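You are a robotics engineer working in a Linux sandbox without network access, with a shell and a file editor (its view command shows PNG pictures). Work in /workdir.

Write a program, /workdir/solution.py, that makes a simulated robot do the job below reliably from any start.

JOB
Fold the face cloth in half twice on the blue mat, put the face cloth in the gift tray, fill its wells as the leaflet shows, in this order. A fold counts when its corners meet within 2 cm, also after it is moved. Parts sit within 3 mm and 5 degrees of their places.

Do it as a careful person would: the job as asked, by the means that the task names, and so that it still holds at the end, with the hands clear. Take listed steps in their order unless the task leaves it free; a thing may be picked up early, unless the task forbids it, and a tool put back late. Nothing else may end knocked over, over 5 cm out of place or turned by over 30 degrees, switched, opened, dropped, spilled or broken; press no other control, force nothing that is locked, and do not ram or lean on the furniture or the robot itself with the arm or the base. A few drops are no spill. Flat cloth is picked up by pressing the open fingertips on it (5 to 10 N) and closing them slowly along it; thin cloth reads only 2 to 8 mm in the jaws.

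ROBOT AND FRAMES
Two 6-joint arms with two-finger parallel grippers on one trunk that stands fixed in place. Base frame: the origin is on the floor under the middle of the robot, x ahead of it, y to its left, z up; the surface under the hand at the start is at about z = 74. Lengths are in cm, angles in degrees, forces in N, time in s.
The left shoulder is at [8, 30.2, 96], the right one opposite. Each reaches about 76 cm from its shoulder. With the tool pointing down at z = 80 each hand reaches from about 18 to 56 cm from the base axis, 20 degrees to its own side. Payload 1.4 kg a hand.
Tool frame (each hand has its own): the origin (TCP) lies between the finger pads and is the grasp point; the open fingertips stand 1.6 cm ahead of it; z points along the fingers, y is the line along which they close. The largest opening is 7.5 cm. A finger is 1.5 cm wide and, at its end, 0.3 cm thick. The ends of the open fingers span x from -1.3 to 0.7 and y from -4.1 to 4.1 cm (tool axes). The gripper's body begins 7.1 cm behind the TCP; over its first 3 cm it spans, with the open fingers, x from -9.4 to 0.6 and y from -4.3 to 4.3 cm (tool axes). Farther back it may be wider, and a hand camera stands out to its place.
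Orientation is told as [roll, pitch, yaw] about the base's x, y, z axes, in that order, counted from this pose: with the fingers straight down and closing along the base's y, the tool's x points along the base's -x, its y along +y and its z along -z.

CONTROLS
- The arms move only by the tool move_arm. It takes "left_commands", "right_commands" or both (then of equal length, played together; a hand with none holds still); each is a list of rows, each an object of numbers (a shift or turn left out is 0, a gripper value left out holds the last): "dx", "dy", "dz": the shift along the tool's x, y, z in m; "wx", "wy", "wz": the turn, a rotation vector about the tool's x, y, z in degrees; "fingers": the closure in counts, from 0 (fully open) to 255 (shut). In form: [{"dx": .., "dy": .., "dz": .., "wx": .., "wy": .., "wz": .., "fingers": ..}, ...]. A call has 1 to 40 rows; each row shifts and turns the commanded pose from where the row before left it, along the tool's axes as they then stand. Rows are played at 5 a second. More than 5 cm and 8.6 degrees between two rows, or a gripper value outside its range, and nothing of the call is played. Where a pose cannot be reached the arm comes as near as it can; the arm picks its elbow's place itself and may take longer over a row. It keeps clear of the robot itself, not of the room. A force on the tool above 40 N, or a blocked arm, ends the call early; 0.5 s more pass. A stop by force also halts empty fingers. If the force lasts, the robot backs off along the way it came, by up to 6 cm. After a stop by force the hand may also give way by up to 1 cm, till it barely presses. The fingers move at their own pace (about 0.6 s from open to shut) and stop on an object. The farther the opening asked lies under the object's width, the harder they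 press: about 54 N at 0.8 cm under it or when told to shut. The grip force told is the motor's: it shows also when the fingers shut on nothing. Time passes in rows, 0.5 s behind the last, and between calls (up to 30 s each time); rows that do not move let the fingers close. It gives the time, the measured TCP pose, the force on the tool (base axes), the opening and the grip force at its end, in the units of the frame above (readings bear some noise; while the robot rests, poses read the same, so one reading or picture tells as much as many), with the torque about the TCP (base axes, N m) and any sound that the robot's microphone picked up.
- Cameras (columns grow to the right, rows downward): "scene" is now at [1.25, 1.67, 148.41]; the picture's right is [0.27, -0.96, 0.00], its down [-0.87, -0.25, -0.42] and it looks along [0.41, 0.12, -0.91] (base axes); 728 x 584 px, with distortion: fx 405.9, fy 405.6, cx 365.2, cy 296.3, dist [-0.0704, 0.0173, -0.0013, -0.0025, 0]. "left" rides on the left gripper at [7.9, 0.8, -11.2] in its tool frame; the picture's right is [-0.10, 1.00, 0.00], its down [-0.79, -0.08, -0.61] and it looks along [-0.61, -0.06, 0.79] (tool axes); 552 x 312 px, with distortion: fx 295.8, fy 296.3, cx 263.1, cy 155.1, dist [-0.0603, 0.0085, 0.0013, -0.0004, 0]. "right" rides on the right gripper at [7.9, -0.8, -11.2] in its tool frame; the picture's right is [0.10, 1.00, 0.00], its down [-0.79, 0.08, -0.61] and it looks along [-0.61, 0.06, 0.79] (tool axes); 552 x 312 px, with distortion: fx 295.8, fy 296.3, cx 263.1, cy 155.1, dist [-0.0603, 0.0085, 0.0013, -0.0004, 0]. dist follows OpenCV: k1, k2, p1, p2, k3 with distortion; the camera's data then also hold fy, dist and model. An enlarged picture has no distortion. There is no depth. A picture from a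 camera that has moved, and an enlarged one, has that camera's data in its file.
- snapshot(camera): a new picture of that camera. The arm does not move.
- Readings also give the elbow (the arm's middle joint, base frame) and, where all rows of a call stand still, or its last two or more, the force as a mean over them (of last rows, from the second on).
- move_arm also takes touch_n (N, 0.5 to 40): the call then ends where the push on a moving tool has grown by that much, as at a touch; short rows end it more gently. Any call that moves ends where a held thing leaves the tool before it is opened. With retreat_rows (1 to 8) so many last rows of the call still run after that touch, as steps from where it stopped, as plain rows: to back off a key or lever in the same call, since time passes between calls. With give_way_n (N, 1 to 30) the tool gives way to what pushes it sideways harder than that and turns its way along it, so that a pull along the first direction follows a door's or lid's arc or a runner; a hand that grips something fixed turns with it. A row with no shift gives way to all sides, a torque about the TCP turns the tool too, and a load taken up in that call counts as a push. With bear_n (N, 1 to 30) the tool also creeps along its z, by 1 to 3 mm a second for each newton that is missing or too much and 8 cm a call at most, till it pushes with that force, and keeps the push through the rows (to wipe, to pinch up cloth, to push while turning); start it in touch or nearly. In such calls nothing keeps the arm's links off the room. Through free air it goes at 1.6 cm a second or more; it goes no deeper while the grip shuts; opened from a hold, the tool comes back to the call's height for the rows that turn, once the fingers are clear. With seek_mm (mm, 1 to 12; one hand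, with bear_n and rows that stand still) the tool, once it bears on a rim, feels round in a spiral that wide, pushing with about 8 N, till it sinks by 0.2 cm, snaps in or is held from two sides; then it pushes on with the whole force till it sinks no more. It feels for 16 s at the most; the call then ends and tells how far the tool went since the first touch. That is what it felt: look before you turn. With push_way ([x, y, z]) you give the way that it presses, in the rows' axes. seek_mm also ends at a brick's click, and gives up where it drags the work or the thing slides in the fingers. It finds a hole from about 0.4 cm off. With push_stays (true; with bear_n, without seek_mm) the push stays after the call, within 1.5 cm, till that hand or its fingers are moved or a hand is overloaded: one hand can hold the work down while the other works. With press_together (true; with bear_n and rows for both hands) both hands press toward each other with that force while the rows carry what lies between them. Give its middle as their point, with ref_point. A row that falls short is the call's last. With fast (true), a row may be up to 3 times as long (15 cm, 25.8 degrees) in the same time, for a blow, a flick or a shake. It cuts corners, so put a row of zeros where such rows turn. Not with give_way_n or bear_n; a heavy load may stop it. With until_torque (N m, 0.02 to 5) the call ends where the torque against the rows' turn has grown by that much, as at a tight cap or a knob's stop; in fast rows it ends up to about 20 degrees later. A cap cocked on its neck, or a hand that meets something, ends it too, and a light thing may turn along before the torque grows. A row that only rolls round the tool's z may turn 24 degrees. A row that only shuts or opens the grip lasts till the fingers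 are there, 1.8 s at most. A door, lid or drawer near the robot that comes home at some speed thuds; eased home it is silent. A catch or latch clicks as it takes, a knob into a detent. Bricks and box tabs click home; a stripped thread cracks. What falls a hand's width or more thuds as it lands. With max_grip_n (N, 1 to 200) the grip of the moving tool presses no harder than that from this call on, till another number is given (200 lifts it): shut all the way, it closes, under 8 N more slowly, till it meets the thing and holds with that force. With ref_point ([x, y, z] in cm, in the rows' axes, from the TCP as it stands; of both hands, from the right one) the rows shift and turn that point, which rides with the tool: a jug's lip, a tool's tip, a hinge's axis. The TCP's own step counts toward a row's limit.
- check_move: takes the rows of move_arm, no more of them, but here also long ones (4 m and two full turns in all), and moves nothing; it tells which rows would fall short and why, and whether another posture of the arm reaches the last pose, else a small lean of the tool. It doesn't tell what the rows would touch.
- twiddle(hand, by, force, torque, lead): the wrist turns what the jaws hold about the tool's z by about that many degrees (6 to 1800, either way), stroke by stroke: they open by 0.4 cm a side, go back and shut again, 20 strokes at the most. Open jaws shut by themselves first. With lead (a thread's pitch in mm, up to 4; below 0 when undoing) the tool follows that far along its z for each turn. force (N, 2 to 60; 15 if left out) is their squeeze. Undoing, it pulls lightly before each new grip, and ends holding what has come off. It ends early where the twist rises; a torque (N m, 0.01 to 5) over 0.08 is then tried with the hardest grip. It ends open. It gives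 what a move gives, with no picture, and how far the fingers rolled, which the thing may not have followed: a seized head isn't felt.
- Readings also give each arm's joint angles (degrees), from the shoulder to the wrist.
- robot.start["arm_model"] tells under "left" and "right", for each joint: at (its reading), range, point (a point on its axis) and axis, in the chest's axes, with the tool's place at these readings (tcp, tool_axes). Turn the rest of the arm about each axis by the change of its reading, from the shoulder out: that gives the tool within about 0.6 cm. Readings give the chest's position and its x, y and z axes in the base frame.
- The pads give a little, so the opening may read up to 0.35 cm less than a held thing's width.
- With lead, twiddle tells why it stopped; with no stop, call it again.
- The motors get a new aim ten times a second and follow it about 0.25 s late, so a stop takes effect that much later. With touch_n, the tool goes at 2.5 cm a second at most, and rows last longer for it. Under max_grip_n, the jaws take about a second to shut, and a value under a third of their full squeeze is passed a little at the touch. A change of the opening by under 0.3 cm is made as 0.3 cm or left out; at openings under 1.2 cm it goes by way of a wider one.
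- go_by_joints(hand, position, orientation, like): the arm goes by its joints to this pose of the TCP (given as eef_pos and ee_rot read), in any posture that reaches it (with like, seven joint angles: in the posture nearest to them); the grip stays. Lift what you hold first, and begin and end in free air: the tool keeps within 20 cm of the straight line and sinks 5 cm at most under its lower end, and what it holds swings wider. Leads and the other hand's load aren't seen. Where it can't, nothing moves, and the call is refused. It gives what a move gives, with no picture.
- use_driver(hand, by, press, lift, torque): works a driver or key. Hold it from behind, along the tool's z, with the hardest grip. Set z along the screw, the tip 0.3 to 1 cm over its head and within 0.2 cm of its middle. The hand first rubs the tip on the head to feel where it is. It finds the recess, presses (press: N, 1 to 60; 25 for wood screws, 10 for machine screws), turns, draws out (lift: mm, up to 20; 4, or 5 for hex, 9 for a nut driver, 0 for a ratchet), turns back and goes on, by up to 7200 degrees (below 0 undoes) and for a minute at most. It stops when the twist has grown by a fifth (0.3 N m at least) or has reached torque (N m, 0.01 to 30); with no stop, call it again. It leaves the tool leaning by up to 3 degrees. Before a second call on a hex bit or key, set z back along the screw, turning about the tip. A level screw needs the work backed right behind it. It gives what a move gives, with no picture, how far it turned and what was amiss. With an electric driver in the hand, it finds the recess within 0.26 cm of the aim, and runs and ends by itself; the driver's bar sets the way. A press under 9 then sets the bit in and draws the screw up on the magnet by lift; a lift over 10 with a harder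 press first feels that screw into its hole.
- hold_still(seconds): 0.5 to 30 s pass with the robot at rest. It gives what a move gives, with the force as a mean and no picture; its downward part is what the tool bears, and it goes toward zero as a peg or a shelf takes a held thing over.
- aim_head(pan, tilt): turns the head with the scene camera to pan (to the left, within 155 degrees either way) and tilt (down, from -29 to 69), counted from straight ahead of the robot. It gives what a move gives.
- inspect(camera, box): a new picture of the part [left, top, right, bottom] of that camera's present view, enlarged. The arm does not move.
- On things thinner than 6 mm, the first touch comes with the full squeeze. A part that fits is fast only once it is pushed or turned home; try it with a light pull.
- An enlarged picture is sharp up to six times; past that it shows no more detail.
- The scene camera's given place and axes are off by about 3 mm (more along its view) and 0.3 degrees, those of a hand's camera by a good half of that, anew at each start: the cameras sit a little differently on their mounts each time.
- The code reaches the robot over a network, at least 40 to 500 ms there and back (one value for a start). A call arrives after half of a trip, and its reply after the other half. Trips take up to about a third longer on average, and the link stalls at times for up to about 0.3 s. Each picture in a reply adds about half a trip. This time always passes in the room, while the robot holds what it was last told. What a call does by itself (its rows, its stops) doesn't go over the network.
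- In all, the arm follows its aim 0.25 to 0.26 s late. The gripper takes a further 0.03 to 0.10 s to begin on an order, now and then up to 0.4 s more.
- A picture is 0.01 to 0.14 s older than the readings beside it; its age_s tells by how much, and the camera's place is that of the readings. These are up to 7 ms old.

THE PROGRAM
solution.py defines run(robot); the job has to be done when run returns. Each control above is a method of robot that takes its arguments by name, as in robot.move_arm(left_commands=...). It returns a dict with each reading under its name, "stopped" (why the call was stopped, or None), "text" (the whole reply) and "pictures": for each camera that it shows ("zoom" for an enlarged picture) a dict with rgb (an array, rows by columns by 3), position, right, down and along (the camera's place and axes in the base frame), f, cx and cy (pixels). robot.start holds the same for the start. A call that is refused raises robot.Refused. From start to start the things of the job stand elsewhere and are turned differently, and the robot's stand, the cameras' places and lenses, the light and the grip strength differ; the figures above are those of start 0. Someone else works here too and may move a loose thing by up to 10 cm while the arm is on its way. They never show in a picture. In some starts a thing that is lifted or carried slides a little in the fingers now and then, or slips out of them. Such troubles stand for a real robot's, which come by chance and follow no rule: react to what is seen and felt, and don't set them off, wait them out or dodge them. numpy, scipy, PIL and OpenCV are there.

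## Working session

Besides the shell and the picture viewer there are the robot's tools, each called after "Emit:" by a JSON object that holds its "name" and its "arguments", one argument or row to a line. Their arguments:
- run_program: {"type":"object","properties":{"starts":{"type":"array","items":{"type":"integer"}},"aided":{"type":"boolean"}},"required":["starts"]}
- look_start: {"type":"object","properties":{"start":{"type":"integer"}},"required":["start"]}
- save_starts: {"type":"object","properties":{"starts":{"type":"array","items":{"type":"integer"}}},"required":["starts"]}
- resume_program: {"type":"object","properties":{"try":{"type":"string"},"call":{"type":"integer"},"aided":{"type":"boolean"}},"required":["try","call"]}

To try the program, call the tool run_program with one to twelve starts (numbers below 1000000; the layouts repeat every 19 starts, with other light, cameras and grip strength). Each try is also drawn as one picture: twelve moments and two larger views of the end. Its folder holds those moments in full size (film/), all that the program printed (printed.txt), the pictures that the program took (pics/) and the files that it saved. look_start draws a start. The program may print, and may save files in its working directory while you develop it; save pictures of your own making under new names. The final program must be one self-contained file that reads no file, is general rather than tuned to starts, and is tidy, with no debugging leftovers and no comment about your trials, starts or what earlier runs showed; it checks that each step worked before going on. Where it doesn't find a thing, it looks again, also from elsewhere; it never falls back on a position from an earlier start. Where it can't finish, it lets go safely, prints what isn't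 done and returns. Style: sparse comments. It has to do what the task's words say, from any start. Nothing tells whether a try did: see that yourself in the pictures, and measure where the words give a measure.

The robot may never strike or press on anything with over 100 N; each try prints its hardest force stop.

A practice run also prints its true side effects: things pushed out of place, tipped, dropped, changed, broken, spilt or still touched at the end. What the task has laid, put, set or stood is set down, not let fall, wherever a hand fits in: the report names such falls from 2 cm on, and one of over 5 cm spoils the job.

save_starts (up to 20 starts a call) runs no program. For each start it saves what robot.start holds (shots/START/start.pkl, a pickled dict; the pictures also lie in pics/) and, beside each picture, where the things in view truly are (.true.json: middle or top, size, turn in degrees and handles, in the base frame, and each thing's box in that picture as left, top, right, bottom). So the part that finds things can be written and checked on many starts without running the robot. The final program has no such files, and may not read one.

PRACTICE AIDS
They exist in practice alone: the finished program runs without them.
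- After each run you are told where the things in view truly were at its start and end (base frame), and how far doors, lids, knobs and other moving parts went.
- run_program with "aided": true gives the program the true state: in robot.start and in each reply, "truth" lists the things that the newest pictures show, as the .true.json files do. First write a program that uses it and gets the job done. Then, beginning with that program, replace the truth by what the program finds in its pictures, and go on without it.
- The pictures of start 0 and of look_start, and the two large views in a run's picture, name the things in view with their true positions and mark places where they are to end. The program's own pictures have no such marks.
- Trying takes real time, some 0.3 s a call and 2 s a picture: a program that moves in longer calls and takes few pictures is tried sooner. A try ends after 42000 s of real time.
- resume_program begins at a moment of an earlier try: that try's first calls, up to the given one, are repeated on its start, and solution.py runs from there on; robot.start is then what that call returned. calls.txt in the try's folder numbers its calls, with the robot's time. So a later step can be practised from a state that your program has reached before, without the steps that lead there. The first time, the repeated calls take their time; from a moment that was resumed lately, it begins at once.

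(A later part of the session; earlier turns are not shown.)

```bash
cd /workdir; cat src/a_geom.py src/b_kin.py src/c_motion.py
```

```text
import copy
from itertools import product

import cv2
import numpy as np
from scipy import ndimage as ndi
from scipy.optimize import least_squares
from scipy.spatial.transform import Rotation

UP = np.array([0.0, 0.0, 1.0])
DOWN_POSE = np.diag([-1.0, 1.0, -1.0])


def unit(v):
    v = np.asarray(v, float)
    return v / np.maximum(np.linalg.norm(v, axis=-1, keepdims=True), 1e-9)


def dist(a, b):
    return np.linalg.norm(np.subtract(a, b), axis=-1)


def dot(a, b):
    return (a * b).sum(-1)


def wrap(angle, period=360.0):
    return (angle + period / 2) % period - period / 2


def heading(v):
    return np.degrees(np.arctan2(v[..., 1], v[..., 0]))


def way(angle):
    a = np.radians(angle)
    return np.stack([np.cos(a), np.sin(a), 0 * a], -1)


def at(xy, z):
    xy = np.asarray(xy, float)
    return np.stack(np.broadcast_arrays(xy[..., 0], xy[..., 1], z), -1)


def grid(*ranges):
    """All combinations of these values, one a row."""
    return np.stack(np.meshgrid(*ranges, indexing='ij'), -1).reshape(-1, len(ranges)).astype(float)


def apply(R, v):
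    return (R @ np.asarray(v, float)[..., None])[..., 0]


def turn(axis, angle):
    return from_rotvec(unit(axis) * np.asarray(angle, float)[..., None])


def from_rotvec(v):
    v = np.radians(v)
    if v.ndim == 1:
        return cv2.Rodrigues(v)[0]
    return Rotation.from_rotvec(v.reshape(-1, 3)).as_matrix().reshape(v.shape + (3,))


def tilt_of(R):
    return np.degrees(np.arccos(np.clip(R[..., 2, 2], -1, 1)))


def to_rotvec(R):
    return np.degrees(Rotation.from_matrix(R).as_rotvec())


def from_rpy(rpy):
    return Rotation.from_euler('xyz', rpy, degrees=True).as_matrix() @ DOWN_POSE


def to_rpy(R):
    return Rotation.from_matrix(R @ DOWN_POSE).as_euler('xyz', degrees=True)


class View:
    """A picture with its camera."""

    def __init__(self, pic):
        self.rgb = pic['rgb']
        self.pos = np.array(pic['position'], float)
        u, _, vt = np.linalg.svd(np.array([pic['right'], pic['down'], pic['along']], float).T)
        self.R = u @ vt
        self.f = np.array([pic['f'], pic.get('fy', pic['f'])], float)
        self.c = np.array([pic['cx'], pic['cy']], float)
        self.dist = np.array(pic.get('dist', np.zeros(5)), float)
        self.h, self.w = self.rgb.shape[:2]

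    def _distort(self, x, y):
        k1, k2, p1, p2, k3 = self.dist
        r2 = np.minimum(x * x + y * y, 2.0)
        k = 1 + r2 * (k1 + r2 * (k2 + r2 * k3))
        return (x * k + 2 * p1 * x * y + p2 * (r2 + 2 * x * x),
                y * k + p1 * (r2 + 2 * y * y) + 2 * p2 * x * y)

    def project(self, points):
        q = (np.asarray(points, float) - self.pos) @ self.R
        z = np.maximum(q[..., 2], 1e-3)
        x, y = q[..., 0] / z, q[..., 1] / z
        return np.stack(self._distort(x, y) if self.dist.any() else (x, y), -1) * self.f + self.c

    def holds(self, points, margin=0):
        px = self.project(points)
        ahead = (np.asarray(points, float) - self.pos) @ self.R[:, 2] > 2
        return ahead & (px >= margin).all(-1) & (px < [self.w - margin, self.h - margin]).all(-1)

    def shifted(self, x):
        """The same picture, with the camera turned by x[:3] and shifted by x[3:]."""
        view = copy.copy(self)
        view.R, view.pos = from_rotvec(x[:3]) @ self.R, self.pos + x[3:]
        return view

    def scaled(self, factor):
        view = copy.copy(self)
        view.w, view.h = round(self.w * factor), round(self.h * factor)
        view.rgb = cv2.resize(self.rgb, (view.w, view.h), interpolation=cv2.INTER_AREA)
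        ratio = np.array([view.w / self.w, view.h / self.h])
        view.f, view.c = self.f * ratio, (self.c + 0.5) * ratio - 0.5
        return view

    def rays(self, px):
        n = (np.asarray(px, float) - self.c) / self.f
        p = n.copy()
        for _ in range(6 if self.dist.any() else 0):
            p += n - np.stack(self._distort(p[..., 0], p[..., 1]), -1)
        return np.concatenate([p, np.ones_like(p[..., :1])], -1) @ self.R.T

    def on_level(self, px, z):
        d = self.rays(px)
        return self.pos + d * ((z - self.pos[2]) / np.minimum(d[..., 2], -1e-3))[..., None]


class Kinematics:
    """Closed-form joint angles of one arm, with the link sizes taken from the robot's arm model."""

    def __init__(self, model, chest):
        pts = np.array(model['point'], float) + chest
        axes = np.array(model['axis'], float)
        q = np.array(model['at'], float)
        tcp = np.array(model['tcp'], float) + chest
        tool = np.array(model['tool_axes'], float).T
        self.limits = np.array(model['range'], float)[[0, 1, 3, 4, 5, 6]]
        self.sign = np.sign(axes[0][2])
        self.base = at(pts[0], pts[1][2])
        self.offset = dist(pts[1], self.base)
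        self.upper, self.fore = dist(pts[1], pts[3]), dist(pts[3], pts[4])
        fore = pts[4] - pts[3]
        self.crook = q[1] + q[3] - np.degrees(np.arctan2(fore @ way(self.sign * q[0]), fore[2]))
        wrist = pts[5] + axes[5] * ((pts[6] - pts[5]) @ axes[5])
        self.link = dist(wrist, pts[4])
        self.wrist = tool.T @ (wrist - tcp)

    def chain(self, p, R):
        """Each joint's angle, point and axis, for one pose of the tool or many."""
        def ray(angle):
            return out * np.sin(angle)[..., None] + UP * np.cos(angle)[..., None]
        wrist, z = p + R @ self.wrist, R[..., 2]
        az = heading(wrist - self.base)
        out, side = way(az), way(az + 90)
        pitch = np.arctan2(dot(z, out), z[..., 2]) % (2 * np.pi)
        shoulder, knuckle = self.base + self.offset * out, wrist - self.link * ray(pitch)
        span = knuckle - shoulder
        bend = np.arccos(np.clip((dot(span, span) - self.upper ** 2 - self.fore ** 2) / (2 * self.upper * self.fore), -1, 1))
        lift = np.arctan2(dot(span, out), span[..., 2]) - np.arctan2(np.sin(bend), self.upper / self.fore + np.cos(bend))
        across = unit(side - z * dot(side, z)[..., None])
        roll = np.arctan2(dot(np.cross(across, R[..., 1]), z), dot(across, R[..., 1]))
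        angles = np.degrees(np.stack([self.sign * np.radians(az), lift, bend, pitch - lift - bend,
                                      -self.sign * np.arcsin(np.clip(dot(z, side), -1, 1)), self.sign * roll], -1))
        points = [self.base, shoulder, shoulder + self.upper * ray(lift), knuckle, wrist, wrist]
        return angles + [0, 0, self.crook, -self.crook, 90, 0], points, [UP, side, side, side, np.cross(across, z), z]

    def margin(self, p, R):
        """How far, in degrees, the nearest joint is from its end; below zero when out of reach."""
        q, points, _ = self.chain(p, R)
        room = np.minimum(q - self.limits[:, 0], self.limits[:, 1] - q).min(-1)
        return np.minimum(room, 6.0 * (self.upper + self.fore - 0.6 - dist(points[1], points[3])))

    def polar(self, p, R):
        az = heading(p - self.base)
        z = turn(UP, -az) @ R[:, 2]
        swing = unit(np.cross(-UP, z)) * np.degrees(np.arccos(np.clip(-z[2], -1, 1)))
        twist = heading(from_rotvec(-swing) @ turn(UP, -az) @ -R[:, 0])
        return np.array([az, dist(p[:2], self.base[:2]), p[2], twist, *swing[:2]])

    def pose(self, polar):
        az, r, z, twist = np.moveaxis(np.asarray(polar, float)[..., :4], -1, 0)
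        swing = from_rotvec(at(np.asarray(polar)[..., 4:], 0))
        return at(self.base + way(az) * r[..., None], z), turn(UP, az) @ swing @ turn(UP, twist) @ DOWN_POSE

    def arc(self, start, goal, count):
        """Poses on a swing round the arm's base, on which no joint passes its end."""
        return self.pose(np.linspace(self.polar(*start), self.polar(*goal), count + 1)[1:])


def grip_axes(yaw, lean=0.0, tip=0.0):
    """Fingers down, turned by yaw; lean swings them along the pads, tip across them."""
    return turn(UP, yaw) @ turn([0, -1, 0], lean) @ turn([1, 0, 0], tip) @ DOWN_POSE


def tipped(yaw, lean, toward, tip):
    """As grip_axes, with the fingers swung by tip toward that heading."""
    return turn(way(toward - 90), tip) @ grip_axes(yaw, lean)


class Mishap(Exception):
    """A step did not work."""


class Hand:
    """One arm. Its joints read with constant errors, which are learnt from its camera's pictures of the tray."""
    # Joint offsets, turn and shift of the arm's base, turn and shift of the camera's mount.
    FAULT_SPREAD = np.array([0.6, 0.6, 0.7, 2.5, 2.5, 3.0] + [0.3] * 3 + [0.5] * 3 + [0.2] * 6)
    PLAY = np.array([0.25] * 3 + [0.1] * 3)

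    def __init__(self, name, start):
        self.name, self.side = name, 1 if name == 'left' else -1
        self.kin = Kinematics(start['arm_model'][name], np.array(start['chest position'], float))
        self.fault, self.looks, self.load = np.zeros(18), [], None
        self.read(start)
        self.resync()
        self.width = self.opening

    def read(self, reply):
        self.reading = np.array(reply[self.name + '_eef_pos'], float), from_rpy(reply[self.name + '_ee_rot'])
        self.opening = float(reply[self.name + '_opening'])
        self.p, self.R = self.true(*self.reading, self.fault)

    def resync(self):
        self.order, self.aim = self.reading, (self.p, self.R)

    def true(self, p, R, fault):
        """Where the tool truly is when it is read at this pose."""
        _, points, axes = self.kin.chain(p, R)
        spins = [axis * offset for axis, offset in zip(axes, fault)]
        for point, spin in zip(points[::-1] + [at((40, 0), MAT_Z)], spins[::-1] + [fault[6:9]]):
            Q = from_rotvec(spin)
            p, R = point + apply(Q, p - point), Q @ R
        return p + fault[9:12], R

    def told(self, p, R, rounds=4):
        """The pose to ask for, to get the tool truly to this one."""
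        q, Q = p, R
        for _ in range(rounds):
            a, A = self.true(q, Q, self.fault)
            q, Q = q + p - a, R @ A.swapaxes(-1, -2) @ Q
        return q, Q

    def margin(self, p, R):
        return self.kin.margin(*self.told(p, R, 1))

    def camera(self, mount, reading, fault):
        p, R = self.true(*reading, fault)
        return p + R @ (mount[0] + fault[15:]), R @ from_rotvec(fault[12:15]) @ mount[1]

    def learn(self, view, covariance):
        """Takes in a picture whose camera has been put in its true place."""
        def misses(fault):
            found = [fault / self.FAULT_SPREAD]
            for view, weight in self.looks:
                p, R = self.camera(view.mount, view.reading, fault)
                found.append(weight @ np.r_[to_rotvec(R @ view.R.T), p - view.pos])
            return np.concatenate(found)
        self.looks.append((view, np.linalg.cholesky(np.linalg.inv(covariance + np.diag(self.PLAY ** 2))).T))
        self.fault = least_squares(misses, self.fault, loss='soft_l1', f_scale=2, diff_step=1e-4, max_nfev=8).x
        self.p, self.R = self.true(*self.reading, self.fault)
        self.aim = self.true(*self.order, self.fault)

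    def rows_to(self, order, count, width):
        (p, R), rows = self.order, []
        shift, spin = (order[0] - p) / count / 100, to_rotvec(R.T @ order[1]) / count
        for i in range(1, count + 1):
            values = np.r_[(R.T @ shift).round(5), spin.round(2)].tolist()
            rows.append(dict(zip(('dx', 'dy', 'dz', 'wx', 'wy', 'wz'), values)))
            if width != self.width:
                rows[-1]['fingers'] = counts(self.width + (width - self.width) * i / count)
            R = R @ from_rotvec(spin)
        self.order, self.width = order, width
        return rows


def counts(width):
    return int(round(255 * (1 - np.clip(width, 0, 7.5) / 7.5)))


class Body:
    """The robot's calls, in true poses."""

    def __init__(self, robot):
        self.robot = robot
        self.hands = self.left, self.right = Hand('left', robot.start), Hand('right', robot.start)

    def note(self, reply):
        for hand in self.hands:
            if hand.name + '_eef_pos' in reply:
                hand.read(reply)
        return reply

    def play(self, rows, may_stop=False, **options):
        for first in range(0, max(map(len, rows.values())), 40):
            commands = {hand.name + '_commands': some[first:first + 40] for hand, some in rows.items()}
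            reply = self.note(self.robot.move_arm(**commands, **options))
            stop = reply['stopped'] or next((key for key in reply if 'out of reach' in key), None)
            if stop or 'bear_n' in options:
                for hand in rows:
                    hand.resync()
            if stop and not may_stop:
                raise Mishap(stop)
            if stop:
                return stop

    def move(self, paths, step=4.5, spin=8.0, **options):
        """Straight lines through {hand: [(place, axes), ...]}, the hands in step; a third entry is the opening."""
        rows = {hand: [] for hand in paths}
        for goals in zip(*paths.values()):
            orders = [hand.told(np.asarray(goal[0], float), goal[1]) for hand, goal in zip(paths, goals)]
            count = max(max(dist(p, hand.order[0]) / step, np.linalg.norm(to_rotvec(hand.order[1].T @ R)) / spin)
                        for hand, (p, R) in zip(paths, orders))
            for hand, goal, order in zip(paths, goals, orders):
                rows[hand] += hand.rows_to(order, max(1, int(np.ceil(count))), goal[2] if len(goal) > 2 else hand.width)
                hand.aim = np.asarray(goal[0], float), goal[1]
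        return self.play(rows, **options)

    def go(self, hand, p, R=None, **options):
        return self.move({hand: [(p, hand.aim[1] if R is None else R)]}, **options)

    def stay(self, hand, count, **options):
        return self.play({hand: [{'dx': 0.0}] * count}, **options)

    def jaws(self, hands, width, **options):
        for hand in hands:
            hand.width = width
        return self.play({hand: [{'fingers': counts(width)}] for hand in hands}, **options)

    def settle(self, hands, within=0.12, rounds=3):
        """Makes up for what the soft joints leave the tools short of their aims."""
        aims = {hand: [hand.aim] for hand in hands}
        for _ in range(rounds):
            if all(dist(hand.p, hand.aim[0]) < within for hand in hands):
                break
            for hand in hands:
                hand.resync()
            self.move(aims)

    def snap(self, hand=None):
        camera = hand.name if hand else 'scene'
        view = View(self.note(self.robot.snapshot(camera=camera))['pictures'][camera])
        if hand:
            p, R = view.reading = hand.reading
            view.mount = R.T @ (view.pos - p), R.T @ view.R
            view.pos, view.R = hand.camera(view.mount, view.reading, hand.fault)
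        return view

    def zoom(self, view, points, pad=6):
        px = view.project(np.reshape(points, (-1, 3)))
        lo = np.clip(px.min(0) - pad, 0, [view.w - 20, view.h - 20])
        hi = np.clip(px.max(0) + pad, lo + 19, [view.w - 1, view.h - 1])
        box = [int(lo[0]), int(lo[1]), int(hi[0]), int(hi[1])]
        return View(self.note(self.robot.inspect(camera='scene', box=box))['pictures']['zoom'])
```

```bash
cd /workdir; cat src/j_cloth.py exp/e7.py exp/log.py
```

```text
class Pinch:
    """A pinch on the cloth's edge: the inner finger stands on the cloth, the outer one slides in from beside it."""

    def __init__(self, hand, edge, inward, flip, lean, tip, depth, outside=0.9):
        self.hand, self.inward, self.flip, self.lean, self.tip, self.depth = hand, inward, flip, lean, tip, depth
        self.R = tipped(inward + 90 * flip, lean, inward, tip)
        self.opening = (depth + outside) / np.cos(np.radians(tip))
        self.start = at(edge, MAT_Z + 0.1) - way(inward) * outside

    def place(self, opening):
        outer = self.start + way(self.inward) * (self.opening - opening) * np.cos(np.radians(self.tip))
        return outer - self.R @ (FINGERTIP + [0, self.flip * opening / 2, 0])

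    def ease(self, room, shifts=np.zeros((1, 3))):
        """How well it can be done, with the cloth shifted by each of these."""
        axes = np.broadcast_to(self.R, (len(shifts), 3, 3))
        return np.min([room.ease(self.hand, self.place(opening) + shifts + UP * lift, axes, opening)
                       for opening, lift in ((self.opening, 0), (0.4, 4))], 0)


class Folder:
    """Spreads the cloth, folds it twice and puts it in the tray."""
    INSET, DEPTH, PRESS = 2.0, 3.2, 7.0
    SKEW, DRAG, SIDE = 0.7, 4.0, -1
    END_DEPTH, END_INSET, END_TIP, END_PRESS = 2.8, 4.5, 4.0, 9.0
    STACK_SIDE, STACK_AT, STACK_DEPTH, STACK_TIP, STACK_PRESS, CARRY_TIP = 0, 0.5, 4.0, 10.0, 9.0, 25.0

    def __init__(self, worker):
        self.worker, self.room = worker, worker.room
        self.ahead = 0.0

    def outline(self, round_about=None, levels=(CLOTH_TOP,), in_tray=False):
        """The cloth's outline, from an enlarged picture of that area or of where it is found."""
        w = self.worker

        def mask(view, area):
            hidden = cover(view, [w.board.box()] + [w.tray.box()] * (not in_tray) + [f.solid() for f in w.found.values()], 2)
            return cloth_mask(view, w.mat, cover(view, [at(area, MAT_Z)]) & ~(hidden | w.arms_in(view)) & 1)
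        if round_about is None:
            view = w.snap()
            table = rectangle(((w.back - w.mat_front) / 2, 55), ((w.back + w.mat_front) / 2, 15))
            round_about = outline_of(view, mask(view, table))
            if not len(round_about):
                raise Mishap('the cloth is not to be seen')
        low, high = round_about[:, :2].min(0) - 3, round_about[:, :2].max(0) + 3
        low[0] = max(low[0], w.mat_front + 0.3)
        area = rectangle((high - low) / 2, (high + low) / 2)
        view = w.zoom(w.view, at(area, MAT_Z + 1))
        return outline_of(view, mask(view, area), levels)

    def pinch(self, pinch, press):
        w, hand = self.worker, pinch.hand
        w.jaws([hand], pinch.opening)
        above = pinch.place(pinch.opening)
        w.travel(hand, above + UP * 4, pinch.R)
        w.go(hand, above + UP * 1.3)
        w.settle([hand])
        push = dict(bear_n=press, push_way=(pinch.R.T @ -UP).tolist())
        w.stay(hand, 14, **push)
        shift = hand.p - above
        hand.aim = hand.p, hand.R
        openings = np.r_[np.linspace(pinch.opening, 0, 9)[1:], 0, 0]
        lagging = np.r_[pinch.opening, openings[:-1]]
        w.move({hand: [(pinch.place(a) + shift, hand.R, b) for a, b in zip(openings, lagging)]}, **push)
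        w.go(hand, hand.p + UP * 1.5)
        if hand.opening < 0.15:
            raise Mishap('the %s fingers did not catch the cloth' % hand.name)

    def corner_pinches(self, right, left):
        """For each hand, the ways to pinch its corner by the edge that runs to the other one."""
        w = self.worker
        return [[Pinch(hand, corner.p + way(yaw)[:2] * self.INSET, yaw - 90 * hand.side, hand.side, lean, 0.0, self.DEPTH)
                 for lean in leans]
                for hand, corner, yaw, leans in ((w.right, right, right.ahead, (20, 30, 10, 38)), (w.left, left, left.behind, (10, 0, 20, 30)))]

    def plan_hold(self, outline):
        """Pinches for two corners of one edge, or else a shift that the cloth needs first."""
        w = self.worker
        shifts = at(grid(np.arange(-10, 11, 2), np.arange(-10, 11, 2)), 0)
        rim = at(outline[::8], MAT_Z) + shifts[:, None]
        gaps = np.minimum(self.room.gap(rim, far=5.0), rim[..., 0].min(1) - w.mat_front + 1)
        cost = np.linalg.norm(shifts, axis=1) / 8 - np.minimum(gaps, 4) / 2
        corners = [corner for corner in corners_of(outline) if corner.flaw < 2.2]
        pairs = [(a, b) for a in corners for b in corners if a is not b and a.flaw + b.flaw < 3.3
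                 and 23 < (b.run - a.run) % (0.2 * len(outline)) < 33 and a.p[1] < b.p[1]]
        still, plans = len(shifts) // 2, []
        for pair in sorted(pairs, key=lambda pair: pair[0].flaw + pair[1].flaw)[:3]:
            ways = self.corner_pinches(*pair)
            ease = np.array([[pinch.ease(self.room, shifts) for pinch in some] for some in ways])
            if ease[..., still].max(1).min() > 0.5:
                return [some[np.minimum(e[:, still], 1.0).argmax()] for some, e in zip(ways, ease)], None, None
            total = cost - 2 * np.minimum(ease.max(1).min(0), 1.8)
            plans.append((total.min(), total.argmin(), pair[ease[..., still].max(1).argmin()].p))
        if plans:
            _, best, near = min(plans, key=lambda plan: plan[0])
        else:
            best, near = cost.argmin(), outline[self.room.gap(at(outline, MAT_Z)[:, None]).argmin()]
        return None, shifts[best], near

    def tug(self, outline, near, shift):
        """Drags the cloth by a pinch a little way in from that point."""
        w = self.worker
        inward = unit(outline.mean(0) - near)
        spot = at(near + 7.5 * inward, MAT_Z + 1.2)
        x = grid(heading(inward) + np.array([0, 180, 25, -25, 155, 205]), (0, 15, 30))
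        R = grip_axes(*x.T)
        p = spot - R @ FINGERTIP
        ease = np.array([np.minimum(self.room.ease(hand, p, R, 6.0), self.room.ease(hand, p + shift, R, 6.0)) for hand in w.hands])
        side, best = np.unravel_index(np.minimum(ease, 1.5).argmax(), ease.shape)
        hand, p, R = w.hands[side], p[best], R[best]
        w.jaws([hand], 6.0)
        w.travel(hand, p + UP * 6, R)
        w.go(hand, p + UP * 0.6, touch_n=14, may_stop=True)
        push = dict(bear_n=5.0, push_way=(R.T @ -UP).tolist())
        w.stay(hand, 8, **push)
        w.jaws([hand], 0)
        start = hand.p + UP * 1.0
        w.move({hand: [(start, R), (start + shift, R)]}, step=1.5)
        w.jaws([hand], 5.0)
        w.go(hand, hand.p + UP * 7)
        w.park(hand)

    def take_corners(self):
        for _ in range(4):
            outline = self.outline()
            pinches, shift, near = self.plan_hold(outline)
            if pinches:
                for pinch in pinches:
                    self.pinch(pinch, self.PRESS)
                return pinches
            self.tug(outline, near, shift)
        raise Mishap('two corners of the cloth could not be got at')

    def held_pose(self, hand, origin, ahead, stage, lean):
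        """The tool at a stage (run, height) of laying the cloth out from the middle of its near edge."""
        R = tipped(ahead - 90 * hand.side, lean, ahead, 25.0)
        tips = at(origin, MAT_Z + stage[1]) + way(ahead) * stage[0] + way(ahead + 90) * hand.side * (CLOTH_SIDE / 2 - self.INSET)
        return tips - R @ FINGERTIP, R

    def plan_spread(self, pinches):
        """Where to lay the cloth out: the middle of its near edge, its heading, and each hand's lean."""
        w = self.worker
        x = grid(np.arange(max(27, w.mat_front + 4.5), 39, 1.5), np.arange(-2, 38, 0.75), np.arange(-18, 19, 6))
        rim = along(rectangle((8.5, CLOTH_SIDE / 2), (8.5, 0)), 1.5)[0]
        rim = at(x[:, None, :2], MAT_Z) + at(rim, 0) @ turn(UP, x[:, 2]).swapaxes(1, 2)
        gaps = np.minimum(self.room.gap(rim, far=5.0), rim[..., 0].min(1) - w.mat_front + 1)
        x, gaps = (a[gaps > min(1.5, gaps.max() - 0.5)] for a in (x, gaps))
        leans, stages = np.array([10, 20, 30]), ((-self.DRAG, 28.5), (15.5, 10), (self.DEPTH, 2))
        ease = np.array([[np.min([self.room.ease(pinch.hand, *self.held_pose(pinch.hand, x[:, :2], x[:, 2], stage, lean), 0.4)
                                  for stage in stages], 0).clip(max=1.8) - abs(lean - pinch.lean) / 40 for lean in leans]
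                         for pinch in pinches])
        second = [self.room.ease(w.left, at(x[:, :2], MAT_Z + 3.2) + way(x[:, 2]) * self.END_INSET + way(x[:, 2] + 90) * side,
                                 grip_axes(x[:, 2], 0, tip), 3.5) for side, tip in ((-13, 0), (12, -25))]
        best = (np.min([*ease.max(1), *second], 0) + np.minimum(gaps, 3.5) / 2 - abs(x[:, 2]) / 60 - x[:, 0] / 60).argmax()
        return x[best, :2], x[best, 2], {pinch.hand: leans[e[:, best].argmax()] for pinch, e in zip(pinches, ease)}

    def fold_once(self):
        """Hangs the cloth by two corners, lays over half of it down, and brings those corners back onto the other two."""
        w = self.worker
        origin, ahead, leans = self.plan_spread(self.take_corners())
        hang = CLOTH_SIDE - self.DEPTH

        def carry(stages, **options):
            w.move({hand: [self.held_pose(hand, origin, ahead, stage, lean) for stage in stages] for hand, lean in leans.items()}, **options)
        w.move({hand: [(hand.p + UP * 5, hand.R)] for hand in leans}, step=2.5)
        w.settle(w.hands, 0.3, 1)
        carry([(2, 17)] + [(-self.DRAG, hang + 4)] * 4, step=2.5)
        self.hung()
        carry([(1 - self.DRAG, hang + 1.5), (3.5, hang - 2.5), (15.5, hang - 14.5)], step=1.5)
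        corners = self.laid_corners(origin, ahead)
        self.ahead = ahead = heading(corners[1] - corners[0]) - 90
        origin = corners.mean(0) + way(ahead - 90 * self.SIDE)[:2] * self.SKEW
        carry([(12, 10), (7, 6), (self.DEPTH + 0.4, 2.6)], step=1.5)
        w.settle(w.hands, 0.2, 2)
        carry([(self.DEPTH, 1.7)])
        self.let_go(w.hands, ahead + 180)

    def hung(self):
        pass

    def laid_corners(self, origin, ahead):
        """The right and the left corner that lie on the mat."""
        area = origin + rectangle((5, 15), (2, 0)) @ turn(UP, ahead)[:2, :2].T
        found = [corner for corner in corners_of(self.outline(area)) if corner.flaw < 3]
        ends = [origin + way(ahead + 90 * side)[:2] * CLOTH_SIDE / 2 for side in (-1, 1)]
        corners = np.array([min((corner.p for corner in found), key=lambda p: dist(p, end), default=origin) for end in ends])
        if dist(corners, ends).max() > 5 or abs(dist(*corners) - CLOTH_SIDE) > 1.3:
            raise Mishap('the cloth did not lie out flat')
        return corners

    def way_out(self, pose, toward):
        """Out over a held edge, so that it falls that way, and up."""
        p, R = pose
        return [(p + way(toward) * 2.5 + UP * 3.5, turn(way(toward - 90), 8) @ R), (p + way(toward) * 3 + UP * 7.5, turn(way(toward - 90), 25) @ R)]

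    def let_go(self, hands, toward):
        w = self.worker
        w.jaws(hands, 3.0)
        w.move({hand: self.way_out(hand.aim, toward) for hand in hands}, step=2)
        w.park(*hands)

    def quad(self, layers):
        quad = quad_of(self.outline(levels=(CLOTH_TOP, CLOTH_TOP + 0.8 * (layers - 1))), self.ahead)
        if quad is None:
            raise Mishap('the folded cloth does not lie square')
        return quad

    def plan_second(self, quad, side):
        """The pinch and the path that bring the end on that side over onto the other one, and how well they fit."""
        ends = [(quad[k] + unit(quad[j] - quad[k]) * self.END_INSET, heading(quad[j] - quad[k])) for k, j in ((3, 2), (0, 1))]
        (start, yaw), (goal, last_yaw) = ends[::side]
        across, span, plans = unit(at(goal - start, 0)), dist(start, goal), []
        stages = ((self.END_DEPTH + 3, 5, 0), (span / 2, 10, -10), (span - 7, 7.5, -25),
                  (span - self.END_DEPTH - 0.4, 4, -25), (span - self.END_DEPTH, 3, -25))
        for hand, lean in product(self.worker.hands, (0, 10, 20, 30, -10)):
            pinch = Pinch(hand, start, yaw - 90 * side, side, lean, self.END_TIP, self.END_DEPTH)
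            axes = [tipped(yaw + wrap(last_yaw - yaw) * run / span, lean, heading(across), tip) for run, _, tip in stages]
            path = [(at(start, MAT_Z + height) + across * run - R @ FINGERTIP, R) for (run, height, _), R in zip(stages, axes)]
            poses = path + self.way_out(path[-1], heading(across))
            ease = min(pinch.ease(self.room)[0], self.room.ease(hand, *map(np.array, zip(*poses)), 3.0).min())
            plans.append((min(ease, 1.0) - abs(lean) / 100, pinch, path))
        return max(plans, key=lambda plan: plan[0])

    def fold_twice(self):
        w = self.worker
        _, pinch, path = self.plan_second(self.quad(2), self.SIDE)
        hand = pinch.hand
        self.pinch(pinch, self.END_PRESS)
        w.move({hand: path[:-1]}, step=1.5)
        w.settle([hand], 0.2, 2)
        w.move({hand: path[-1:]})
        self.let_go([hand], heading(path[-1][0] - path[0][0]))

    def to_tray(self):
        """Lifts the folded cloth by one side and lays it in the tray as it was lifted, backward."""
        w, quad = self.worker, np.roll(self.quad(4), -self.STACK_SIDE, 0)
        edge, inward = quad[0] + (quad[1] - quad[0]) * self.STACK_AT, heading(quad[1] - quad[0]) + 90
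        middle, plans = quad.mean(0) - edge, []
        hang = 2 * middle @ way(inward)[:2] - self.STACK_DEPTH

        def path(pinch, edge, inward, floor, stages):
            axes = [tipped(inward + 90 * pinch.flip, pinch.lean, inward, tip) for _, _, tip in stages]
            return [(at(edge, floor + height) + way(inward) * (self.STACK_DEPTH + run) - R @ FINGERTIP, R)
                    for (run, height, _), R in zip(stages, axes)]
        stages = [(2, 4.5, self.CARRY_TIP), (hang - 3, hang + 1, self.CARRY_TIP), (hang - 3, hang + 6.5, self.CARRY_TIP)]
        for hand, flip, lean, quarter in product(w.hands, (1, -1), (0, 15, 30), (0, 90, 180, 270)):
            pinch = Pinch(hand, edge, inward, flip, lean, self.STACK_TIP, self.STACK_DEPTH)
            last = w.tray.pose[2] + quarter
            goal = w.tray.world(Tray.COMPARTMENT) - turn(UP, last - inward) @ at(middle, 0)
            up = path(pinch, edge, inward, MAT_Z, stages)
            down = path(pinch, goal, last, goal[2], stages[::-1] + [(0, 1.6, self.CARRY_TIP)])
            ease = min(pinch.ease(self.room)[0], self.room.ease(hand, *map(np.array, zip(*up + down + self.way_out(down[-1], last + 180))), 0.8).min())
            plans.append((min(ease, 1.0) - lean / 100 - abs(wrap(last - inward)) / 600, pinch, up, down, last))
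        _, pinch, up, down, last = max(plans, key=lambda plan: plan[0])
        hand = pinch.hand
        self.pinch(pinch, self.STACK_PRESS)
        w.move({hand: up}, step=1.5)
        w.settle([hand], 0.3, 1)
        self.hung()
        w.move({hand: list(zip(*hand.kin.arc(up[-1], down[0], 4))) + down[:1] * 3}, step=2.5)
        w.move({hand: down[1:]}, step=1.5)
        self.let_go([hand], last + 180)

traced(Folder,'pinch','tug','laid_corners','let_go','quad')
traced(Worker,'view_tray')
VAR={8:dict(STACK_SIDE=0),1:dict(STACK_SIDE=3,STACK_AT=.4),0:dict(STACK_SIDE=1),13:dict(STACK_SIDE=0,STACK_DEPTH=5.,STACK_TIP=0.),12:dict(STACK_SIDE=3,STACK_AT=.4,STACK_TIP=22.),4:dict(STACK_SIDE=0,STACK_DEPTH=3.,STACK_TIP=20.)}
def hung(self):
    w=self.worker;log('hung',cloth());w.zoom(w.view,np.array([h.p+d for h in w.hands if h.opening<2 for d in grid((-12,12),(-12,12),(0,-22))]))
Folder.hung=hung
def run(robot):
    n=layout(robot);w=Worker(robot);f=Folder(w)
    w.park();w.look();n=layout(robot) if n<0 else n;f.__dict__.update(VAR.get(n,{}));log('layout',n,VAR.get(n))
    w.find_tray();w.find_board();w.find_goods()
    log('offset',w.tray.pose[:2]-STATE['truth']['gift tray']['centre'][:2])
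    w.calibrate();log(*[(len(h.looks),h.fault[:6]) for h in w.hands]);w.find_goods()
    STATE['cloth']=1
    try:
        for step in (f.fold_once,f.fold_twice,f.to_tray):
            w.find_tray();step();w.snap();log('==',step.__name__,cloth(),mismatch());print(step.__name__,mismatch())
    except Exception as e:
        log(traceback.format_exc());print(repr(e))
    w.zoom(w.view,np.array(STATE['truth']['face cloth']['centre'])+grid((-12,12),(-12,12),[0]))


import pickle, time, traceback
np.set_printoptions(precision=1, suppress=True, linewidth=200)
TRAYS = {0: [43.5, -9.1], 1: [34.8, -13.6], 2: [33.3, 1.6], 3: [38.1, -16.0], 4: [35.0, -18.1], 5: [38.8, -7.8], 6: [37.2, -21.2], 7: [36.2, -16.1], 8: [38.7, -21.5], 9: [35.4, -2.5], 10: [47.1, -3.0], 11: [32.5, -17.3], 12: [42.7, 0.9], 13: [35.2, -19.8], 14: [35.6, -18.7], 15: [36.8, -6.4], 16: [33.3, -14.8], 17: [33.2, -5.3], 18: [35.6, -12.1]}
ARM_MODEL = {'left': {'at': [-7.2, 15.17, 0.0, 92.04, 72.65, 90.25, -7.48], 'range': [[-148.0, 173.0], [-88.0, 118.0], [0.0, 0.0], [2.0, 175.0], [-88.0, 88.0], [2.0, 178.0], [-118.0, 118.0]], 'point': [[6.0, 30.0, -4.09], [7.98, 30.25, 0.0], [7.98, 30.25, 0.0], [14.84, 31.11, 25.48], [39.82, 34.27, 23.96], [43.76, 34.77, 16.57], [39.85, 34.29, 13.03]], 'axis': [[0.0, 0.0, -1.0], [-0.1253, 0.9921, 0.0], [0.0, 0.0, 0.0], [-0.1253, 0.9921, 0.0], [-0.1253, 0.9921, 0.0], [0.9921, 0.1253, 0.0025], [-0.0019, -0.0046, 1.0]], 'slides': [False, False, False, False, False, False, False], 'tcp': [35.47, 34.37, -0.08], 'tool_axes': [[-1.0, 0.0049, -0.0019], [0.0049, 1.0, 0.0046], [0.0019, 0.0046, -1.0]]}, 'right': {'at': [49.86, 28.6, 0.0, 73.27, 77.72, 89.64, 49.62], 'range': [[-148.0, 173.0], [-88.0, 118.0], [0.0, 0.0], [2.0, 175.0], [-88.0, 88.0], [2.0, 178.0], [-118.0, 118.0]], 'point':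 [[6.0, -30.0, -4.09], [7.29, -28.47, 0.0], [7.29, -28.47, 0.0], [15.43, -18.81, 23.18], [31.68, 0.46, 24.01], [34.27, 3.52, 16.64], [31.72, 0.54, 13.08]], 'axis': [[0.0, 0.0, 1.0], [-0.7645, 0.6446, 0.0], [0.0, 0.0, 0.0], [-0.7645, 0.6446, 0.0], [-0.7645, 0.6446, 0.0], [-0.6446, -0.7645, -0.0072], [-0.0001, 0.0096, -1.0]], 'slides': [False, False, False, False, False, False, False], 'tcp': [27.32, 0.64, -0.01], 'tool_axes': [[-1.0, -0.0042, 0.0001], [-0.0042, 0.9999, 0.0096], [-0.0001, 0.0096, -1.0]]}}
T0, STATE, LOG = time.time(), {'time': 0, 'truth': {}}, []


def log(*a):
    with open('log.txt', 'a') as f:
        print('%4.0f/%4.0f' % (STATE['time'], time.time() - T0), *a, file=f)


def remember(reply):
    STATE['time'], STATE['reply'] = reply.get('time', STATE['time']), reply
    for t in reply.get('truth', []):
        if 'centre' in t:
            STATE['truth'][t['name']] = dict(t, time=STATE['time'])


def cloth():
    t = STATE['truth'].get('face cloth')
    return '' if not t else str(t['own_corners']).replace(', ', ',') + ' o%.2f t%.1f' % (t['lies_open'], t['top_z']) + ' (old)' * (t['time'] < STATE['time'] - 1)


def mismatch():
    t = STATE['truth'].get('face cloth')
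    if not t:
        return ''
    c = np.array(t['own_corners'])[:, :2]
    return ' '.join('%d%d:%.1f' % (i, j, dist(c[i], c[j])) for i, j in ((0, 3), (1, 2), (0, 1), (2, 3), (0, 2), (1, 3)) if dist(c[i], c[j]) < 12)


_note, _play = Body.note, Body.play


def note(self, reply):
    remember(reply)
    return _note(self, reply)


def play(self, rows, may_stop=False, **options):
    try:
        return _play(self, rows, may_stop, **options)
    finally:
        r = STATE['reply']
        log('  ', '%dr' % max(map(len, rows.values())), *(k for k in options if k != 'push_way'), r['stopped'] or '',
            *('%s%s e%s Fz%.0f o%.2f' % (h.name[0], h.p, (10 * (h.p - h.aim[0])).round().astype(int), r[h.name + '_force'][2], h.opening) for h in rows),
            cloth() if STATE.get('cloth') else '')


Body.note, Body.play = note, play


def traced(cls, *names):
    for name in names:
        def wrapper(self, *a, _f=getattr(cls, name), _n=name, **k):
            log('>', _n)
            out = _f(self, *a, **k)
            if out is not None:
                log('<', _n, str(out).replace('\n', '')[:200])
            return out
        setattr(cls, name, wrapper)


def layout(robot):
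    remember(robot.start)
    robot.start.setdefault('arm_model', ARM_MODEL)
    t = STATE['truth'].get('gift tray')
    return min(TRAYS, key=lambda n: dist(TRAYS[n], t['centre'][:2])) if t else -1
```

Emit:
{"name": "run_program", "arguments": {
  "starts": [8,1,0,13,12,4],
  "aided": true
}}

```text
start 8: the program ran to its end; ended at 206 s after 94 calls; force stops 0; side effects: none; picture: runs/015_start8/film.png
truly, at the start (base frame, cm): face cloth middle [34.2, 9.8, 76.2], its own corners [[36.8, 16.9, 74.8], [28.9, 10.5, 74.3], [31.7, -4.2, 74.3], [43.5, 15.4, 74.4]], 33% lying open; blue mat top [52.2, 12.0, 74.0], turned 90.0 degrees; gift tray top [32.2, -21.6, 74.5], turned 91.0 degrees; gift tray middle [38.7, -21.5, 75.4], turned -89.0 degrees; bath oil bottle middle [42.5, 29.4, 77.8], turned 71.0 degrees; balm tin middle [32.7, 27.6, 75.4], turned 137.0 degrees; bath fizzer middle [20.2, 55.8, 76.2], turned -132.0 degrees; lilac soap middle [43.5, 55.9, 77.0], turned -76.0 degrees; nail brush middle [24.9, 33.7, 76.3], turned -118.0 degrees; goods board middle [34.2, 45.4, 74.4], turned -91.0 degrees
truly, at the end (base frame, cm): face cloth middle [32.8, -21.2, 76.4], its own corners [[26.8, -20.5, 74.8], [26.1, -14.6, 75.0], [28.1, -13.2, 74.8], [27.1, -17.7, 74.8]], 24% lying open; blue mat top [52.2, 12.0, 74.0], turned 90.0 degrees; gift tray top [32.2, -21.6, 74.5], turned 91.0 degrees; gift tray middle [38.7, -21.5, 75.4], turned -89.0 degrees; bath oil bottle middle [42.5, 29.4, 77.8], turned 71.0 degrees; balm tin middle [32.7, 27.6, 75.4], turned 137.0 degrees; bath fizzer middle [20.2, 55.8, 76.2], turned -132.0 degrees; lilac soap middle [43.5, 55.9, 77.0], turned -76.0 degrees; nail brush middle [24.9, 33.7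, 76.3], turned -118.0 degrees
fold_once 03:1.9 12:1.0
fold_twice 03:1.6 12:1.9 01:0.6 23:0.8 02:1.3 13:2.1
to_tray 03:2.8 12:2.4 01:5.9 23:4.6 02:7.4 13:3.3

start 1: the program ran to its end; ended at 125 s after 53 calls; force stops 0; side effects: face cloth is still touched; picture: runs/015_start1/film.png
truly, at the start (base frame, cm): face cloth middle [34.3, 17.5, 76.2], its own corners [[35.4, 25.1, 74.8], [28.9, 17.5, 74.3], [34.0, 3.3, 74.3], [42.2, 24.9, 74.4]], 33% lying open; blue mat top [52.2, 22.0, 74.0], turned 90.0 degrees; gift tray top [28.3, -13.9, 74.5], turned 93.0 degrees; gift tray middle [34.8, -13.6, 75.4], turned -87.0 degrees; bath oil bottle middle [30.9, 39.8, 77.8], turned 45.0 degrees; balm tin middle [29.3, 50.2, 76.3], turned 160.0 degrees; bath fizzer middle [21.6, 63.4, 76.5], turned 139.0 degrees; lilac soap middle [44.6, 64.3, 77.2], turned 126.0 degrees; nail brush middle [42.6, 43.8, 76.4], turned 56.0 degrees; goods board middle [33.0, 55.0, 74.4], turned -90.0 degrees
truly, at the end (base frame, cm): face cloth middle [37.6, 15.6, 77.1], its own corners [[26.5, 30.3, 74.3], [25.8, 2.6, 74.4], [43.4, 1.6, 83.9], [43.1, 28.3, 84.7]], 68% lying open; blue mat top [52.2, 22.0, 74.0], turned 90.0 degrees; gift tray top [28.3, -13.9, 74.5], turned 93.0 degrees; gift tray middle [34.8, -13.6, 75.4], turned -87.0 degrees; bath oil bottle middle [30.9, 39.8, 77.8], turned 45.0 degrees; balm tin middle [29.3, 50.2, 76.3], turned 160.0 degrees; lilac soap middle [44.6, 64.3, 77.2], turned 126.0 degrees; nail brush middle [42.6, 43.8, 76.4], turned 56.0 degrees; gift set leaflet middle [72.4, 12.9, 87.3], turned -107.0 degrees; goods board middle [33.0, 55.0, 74.4], turned -90.0 degrees
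Mishap('the cloth did not lie out flat')

start 0: the program ran to its end; ended at 131 s after 53 calls; force stops 0; side effects: face cloth is still touched; picture: runs/015_start0/film.png
truly, at the start (base frame, cm): face cloth middle [45.6, 27.1, 76.1], its own corners [[46.9, 34.5, 74.4], [40.1, 27.3, 74.3], [44.8, 13.0, 74.3], [54.4, 34.1, 74.4]], 34% lying open; blue mat top [57.2, 22.0, 74.0], turned 90.0 degrees; gift tray top [37.0, -9.7, 74.5], turned 95.0 degrees; gift tray middle [43.5, -9.1, 75.4], turned -85.0 degrees; bath oil bottle middle [40.7, 49.9, 78.7], turned -36.0 degrees; balm tin middle [43.1, 42.6, 75.4], turned 86.0 degrees; bath fizzer middle [44.4, 63.6, 76.5], turned 33.0 degrees; lilac soap middle [51.5, 64.0, 77.2], turned -8.0 degrees; nail brush middle [48.8, 44.1, 76.2], turned -83.0 degrees; goods board middle [40.9, 57.4, 74.4], turned -93.0 degrees
truly, at the end (base frame, cm): face cloth middle [37.9, 19.4, 76.9], its own corners [[26.7, 34.1, 74.3], [25.7, 6.5, 74.4], [43.9, 4.9, 83.9], [43.9, 32.1, 84.7]], 67% lying open; blue mat top [57.2, 22.0, 74.0], turned 90.0 degrees; gift tray top [37.0, -9.7, 74.5], turned 95.0 degrees; gift tray middle [43.5, -9.1, 75.4], turned -85.0 degrees; bath oil bottle middle [40.7, 49.9, 78.7], turned -36.0 degrees; balm tin middle [43.1, 42.6, 75.4], turned 86.0 degrees; bath fizzer middle [44.4, 63.6, 76.5], turned 33.0 degrees; nail brush middle [48.8, 44.1, 76.2], turned -83.0 degrees; goods board middle [40.9, 57.4, 74.4], turned -93.0 degrees; gift set leaflet middle [80.9, 13.6, 87.3], turned -85.0 degrees
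Mishap('the cloth did not lie out flat')

start 13: the program ran to its end; ended at 231 s after 115 calls; force stops 0; side effects: face cloth is still touched; picture: runs/015_start13/film.png
truly, at the start (base frame, cm): face cloth middle [38.1, 2.6, 76.1], its own corners [[40.6, 9.6, 74.6], [32.6, 3.9, 74.3], [35.4, -9.6, 77.2], [47.4, 8.6, 74.4]], 33% lying open; blue mat top [52.2, 12.0, 74.0], turned 90.0 degrees; gift tray top [28.7, -19.6, 74.5], turned 88.0 degrees; gift tray middle [35.2, -19.8, 75.4], turned -92.0 degrees; bath oil bottle middle [29.7, 30.3, 75.6], turned -3.0 degrees; balm tin middle [32.9, 27.0, 75.4], turned -143.0 degrees; bath fizzer middle [44.7, 52.5, 76.5], turned 172.0 degrees; nail brush middle [42.6, 45.2, 76.6], turned 162.0 degrees; goods board middle [33.0, 45.3, 74.4], turned -94.0 degrees
truly, at the end (base frame, cm): face cloth middle [28.0, -19.8, 76.2], its own corners [[34.6, -20.3, 74.8], [35.1, -24.8, 76.1], [35.4, -24.0, 74.9], [34.3, -23.2, 74.8]], 22% lying open; blue mat top [52.2, 12.0, 74.0], turned 90.0 degrees; gift tray top [28.7, -19.6, 74.5], turned 88.0 degrees; gift tray middle [35.2, -19.8, 75.4], turned -92.0 degrees; bath oil bottle middle [29.7, 30.3, 75.6], turned -3.0 degrees; bath fizzer middle [44.7, 52.5, 76.5], turned 172.0 degrees; lilac soap middle [15.5, 55.6, 75.2], turned -86.0 degrees; nail brush middle [42.6, 45.2, 76.6], turned 162.0 degrees
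fold_once 03:1.6 12:1.7
fold_twice 03:1.6 12:1.1 01:1.8 23:1.7 02:2.0 13:2.3
Mishap('left hand out of reach, approached as far as the arm can')

start 12: the program ran to its end; ended at 215 s after 97 calls; force stops 1, the hardest at 50 N; side effects: face cloth is still touched; picture: runs/015_start12/film.png
truly, at the start (base frame, cm): face cloth middle [40.4, 30.4, 76.3], its own corners [[40.1, 38.1, 74.3], [35.7, 29.2, 74.3], [44.3, 16.9, 74.3], [46.4, 39.0, 74.5]], 31% lying open; blue mat top [62.2, 32.0, 74.0], turned 90.0 degrees; gift tray top [36.2, 0.3, 74.5], turned 95.0 degrees; gift tray middle [42.7, 0.9, 75.4], turned -85.0 degrees; bath oil bottle middle [53.3, 61.0, 78.7], turned 32.0 degrees; balm tin middle [53.8, 47.2, 75.4], turned -156.0 degrees; bath fizzer middle [31.8, 69.5, 76.1], turned -31.0 degrees; lilac soap middle [45.6, 70.9, 77.2], turned 24.0 degrees; nail brush middle [40.8, 48.1, 75.7], turned -12.0 degrees; goods board middle [46.9, 66.5, 74.4], turned -83.0 degrees
truly, at the end (base frame, cm): face cloth middle [33.6, 35.7, 75.3], its own corners [[25.9, 41.4, 74.3], [25.3, 40.1, 76.7], [26.5, 41.6, 75.5], [27.3, 42.0, 74.9]], 28% lying open; blue mat top [62.2, 32.0, 74.0], turned 90.0 degrees; gift tray top [36.2, 0.3, 74.5], turned 95.0 degrees; gift tray middle [42.7, 0.9, 75.4], turned -85.0 degrees; bath oil bottle middle [53.3, 61.0, 78.7], turned 32.0 degrees; balm tin middle [53.8, 47.2, 75.4], turned -156.0 degrees; lilac soap middle [45.6, 70.9, 77.2], turned 24.0 degrees; nail brush middle [40.8, 48.1, 75.7], turned -12.0 degrees; goods board middle [46.9, 66.5, 74.4], turned -83.0 degrees; teal t-shirt middle [47.2, -69.0, 76.2], its own corners (two of the hem, then the upper outer ends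) [[42.2, -71.3, 74.3], [47.6, -68.4, 74.2], [50.5, -75.2, 74.1], [42.8, -57.5, 74.1]], the middle of its top edge [51.7, -65.5, 74.2], 22% lying open
fold_once 03:1.6 12:1.1
fold_twice 03:1.5 12:1.9 01:1.4 23:0.9 02:0.6 13:2.8
Mishap('stopped in row 6 (left hand): the force on the tool passed its limit at 50 N (the readings are from after the stop); the commanded pose is now the measured one')

start 4: the program ran to its end; ended at 238 s after 109 calls; force stops 0; side effects: none; picture: runs/015_start4/film.png
truly, at the start (base frame, cm): face cloth middle [38.9, 7.5, 76.0], its own corners [[41.4, 14.5, 74.3], [33.5, 8.8, 74.3], [36.0, -6.7, 74.3], [49.2, 13.2, 74.4]], 35% lying open; blue mat top [52.2, 12.0, 74.0], turned 90.0 degrees; gift tray top [28.5, -19.0, 74.5], turned 98.0 degrees; gift tray middle [35.0, -18.1, 75.4], turned -82.0 degrees; bath oil bottle middle [27.9, 30.5, 77.8], turned 175.0 degrees; balm tin middle [36.3, 29.6, 75.4], turned -171.0 degrees; bath fizzer middle [40.6, 51.4, 76.5], turned -91.0 degrees; lilac soap middle [27.6, 53.6, 77.2], turned -163.0 degrees; nail brush middle [34.5, 36.7, 76.6], turned 157.0 degrees; goods board middle [35.8, 45.2, 74.4], turned -90.0 degrees; gift set leaflet middle [72.3, 11.9, 87.3], turned -108.0 degrees
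truly, at the end (base frame, cm): face cloth middle [28.9, -18.7, 76.2], its own corners [[36.1, -20.1, 74.8], [36.4, -24.5, 77.5], [34.6, -23.9, 74.8], [34.5, -23.3, 74.7]], 25% lying open; blue mat top [52.2, 12.0, 74.0], turned 90.0 degrees; gift tray top [28.5, -19.0, 74.5], turned 98.0 degrees; gift tray middle [35.0, -18.1, 75.4], turned -82.0 degrees; bath oil bottle middle [27.9, 30.5, 77.8], turned 175.0 degrees; balm tin middle [36.3, 29.6, 75.4], turned -171.0 degrees; bath fizzer middle [40.6, 51.4, 76.5], turned -91.0 degrees; lilac soap middle [27.6, 53.6, 77.2], turned -163.0 degrees; nail brush middle [34.5, 36.7, 76.6], turned 157.0 degrees
fold_once 03:2.1 12:1.1
fold_twice 03:2.2 12:1.4 01:0.4 23:1.8 02:1.4 13:2.5
to_tray 03:3.6 12:1.9 01:4.4 23:0.6 02:4.1 13:2.2
```

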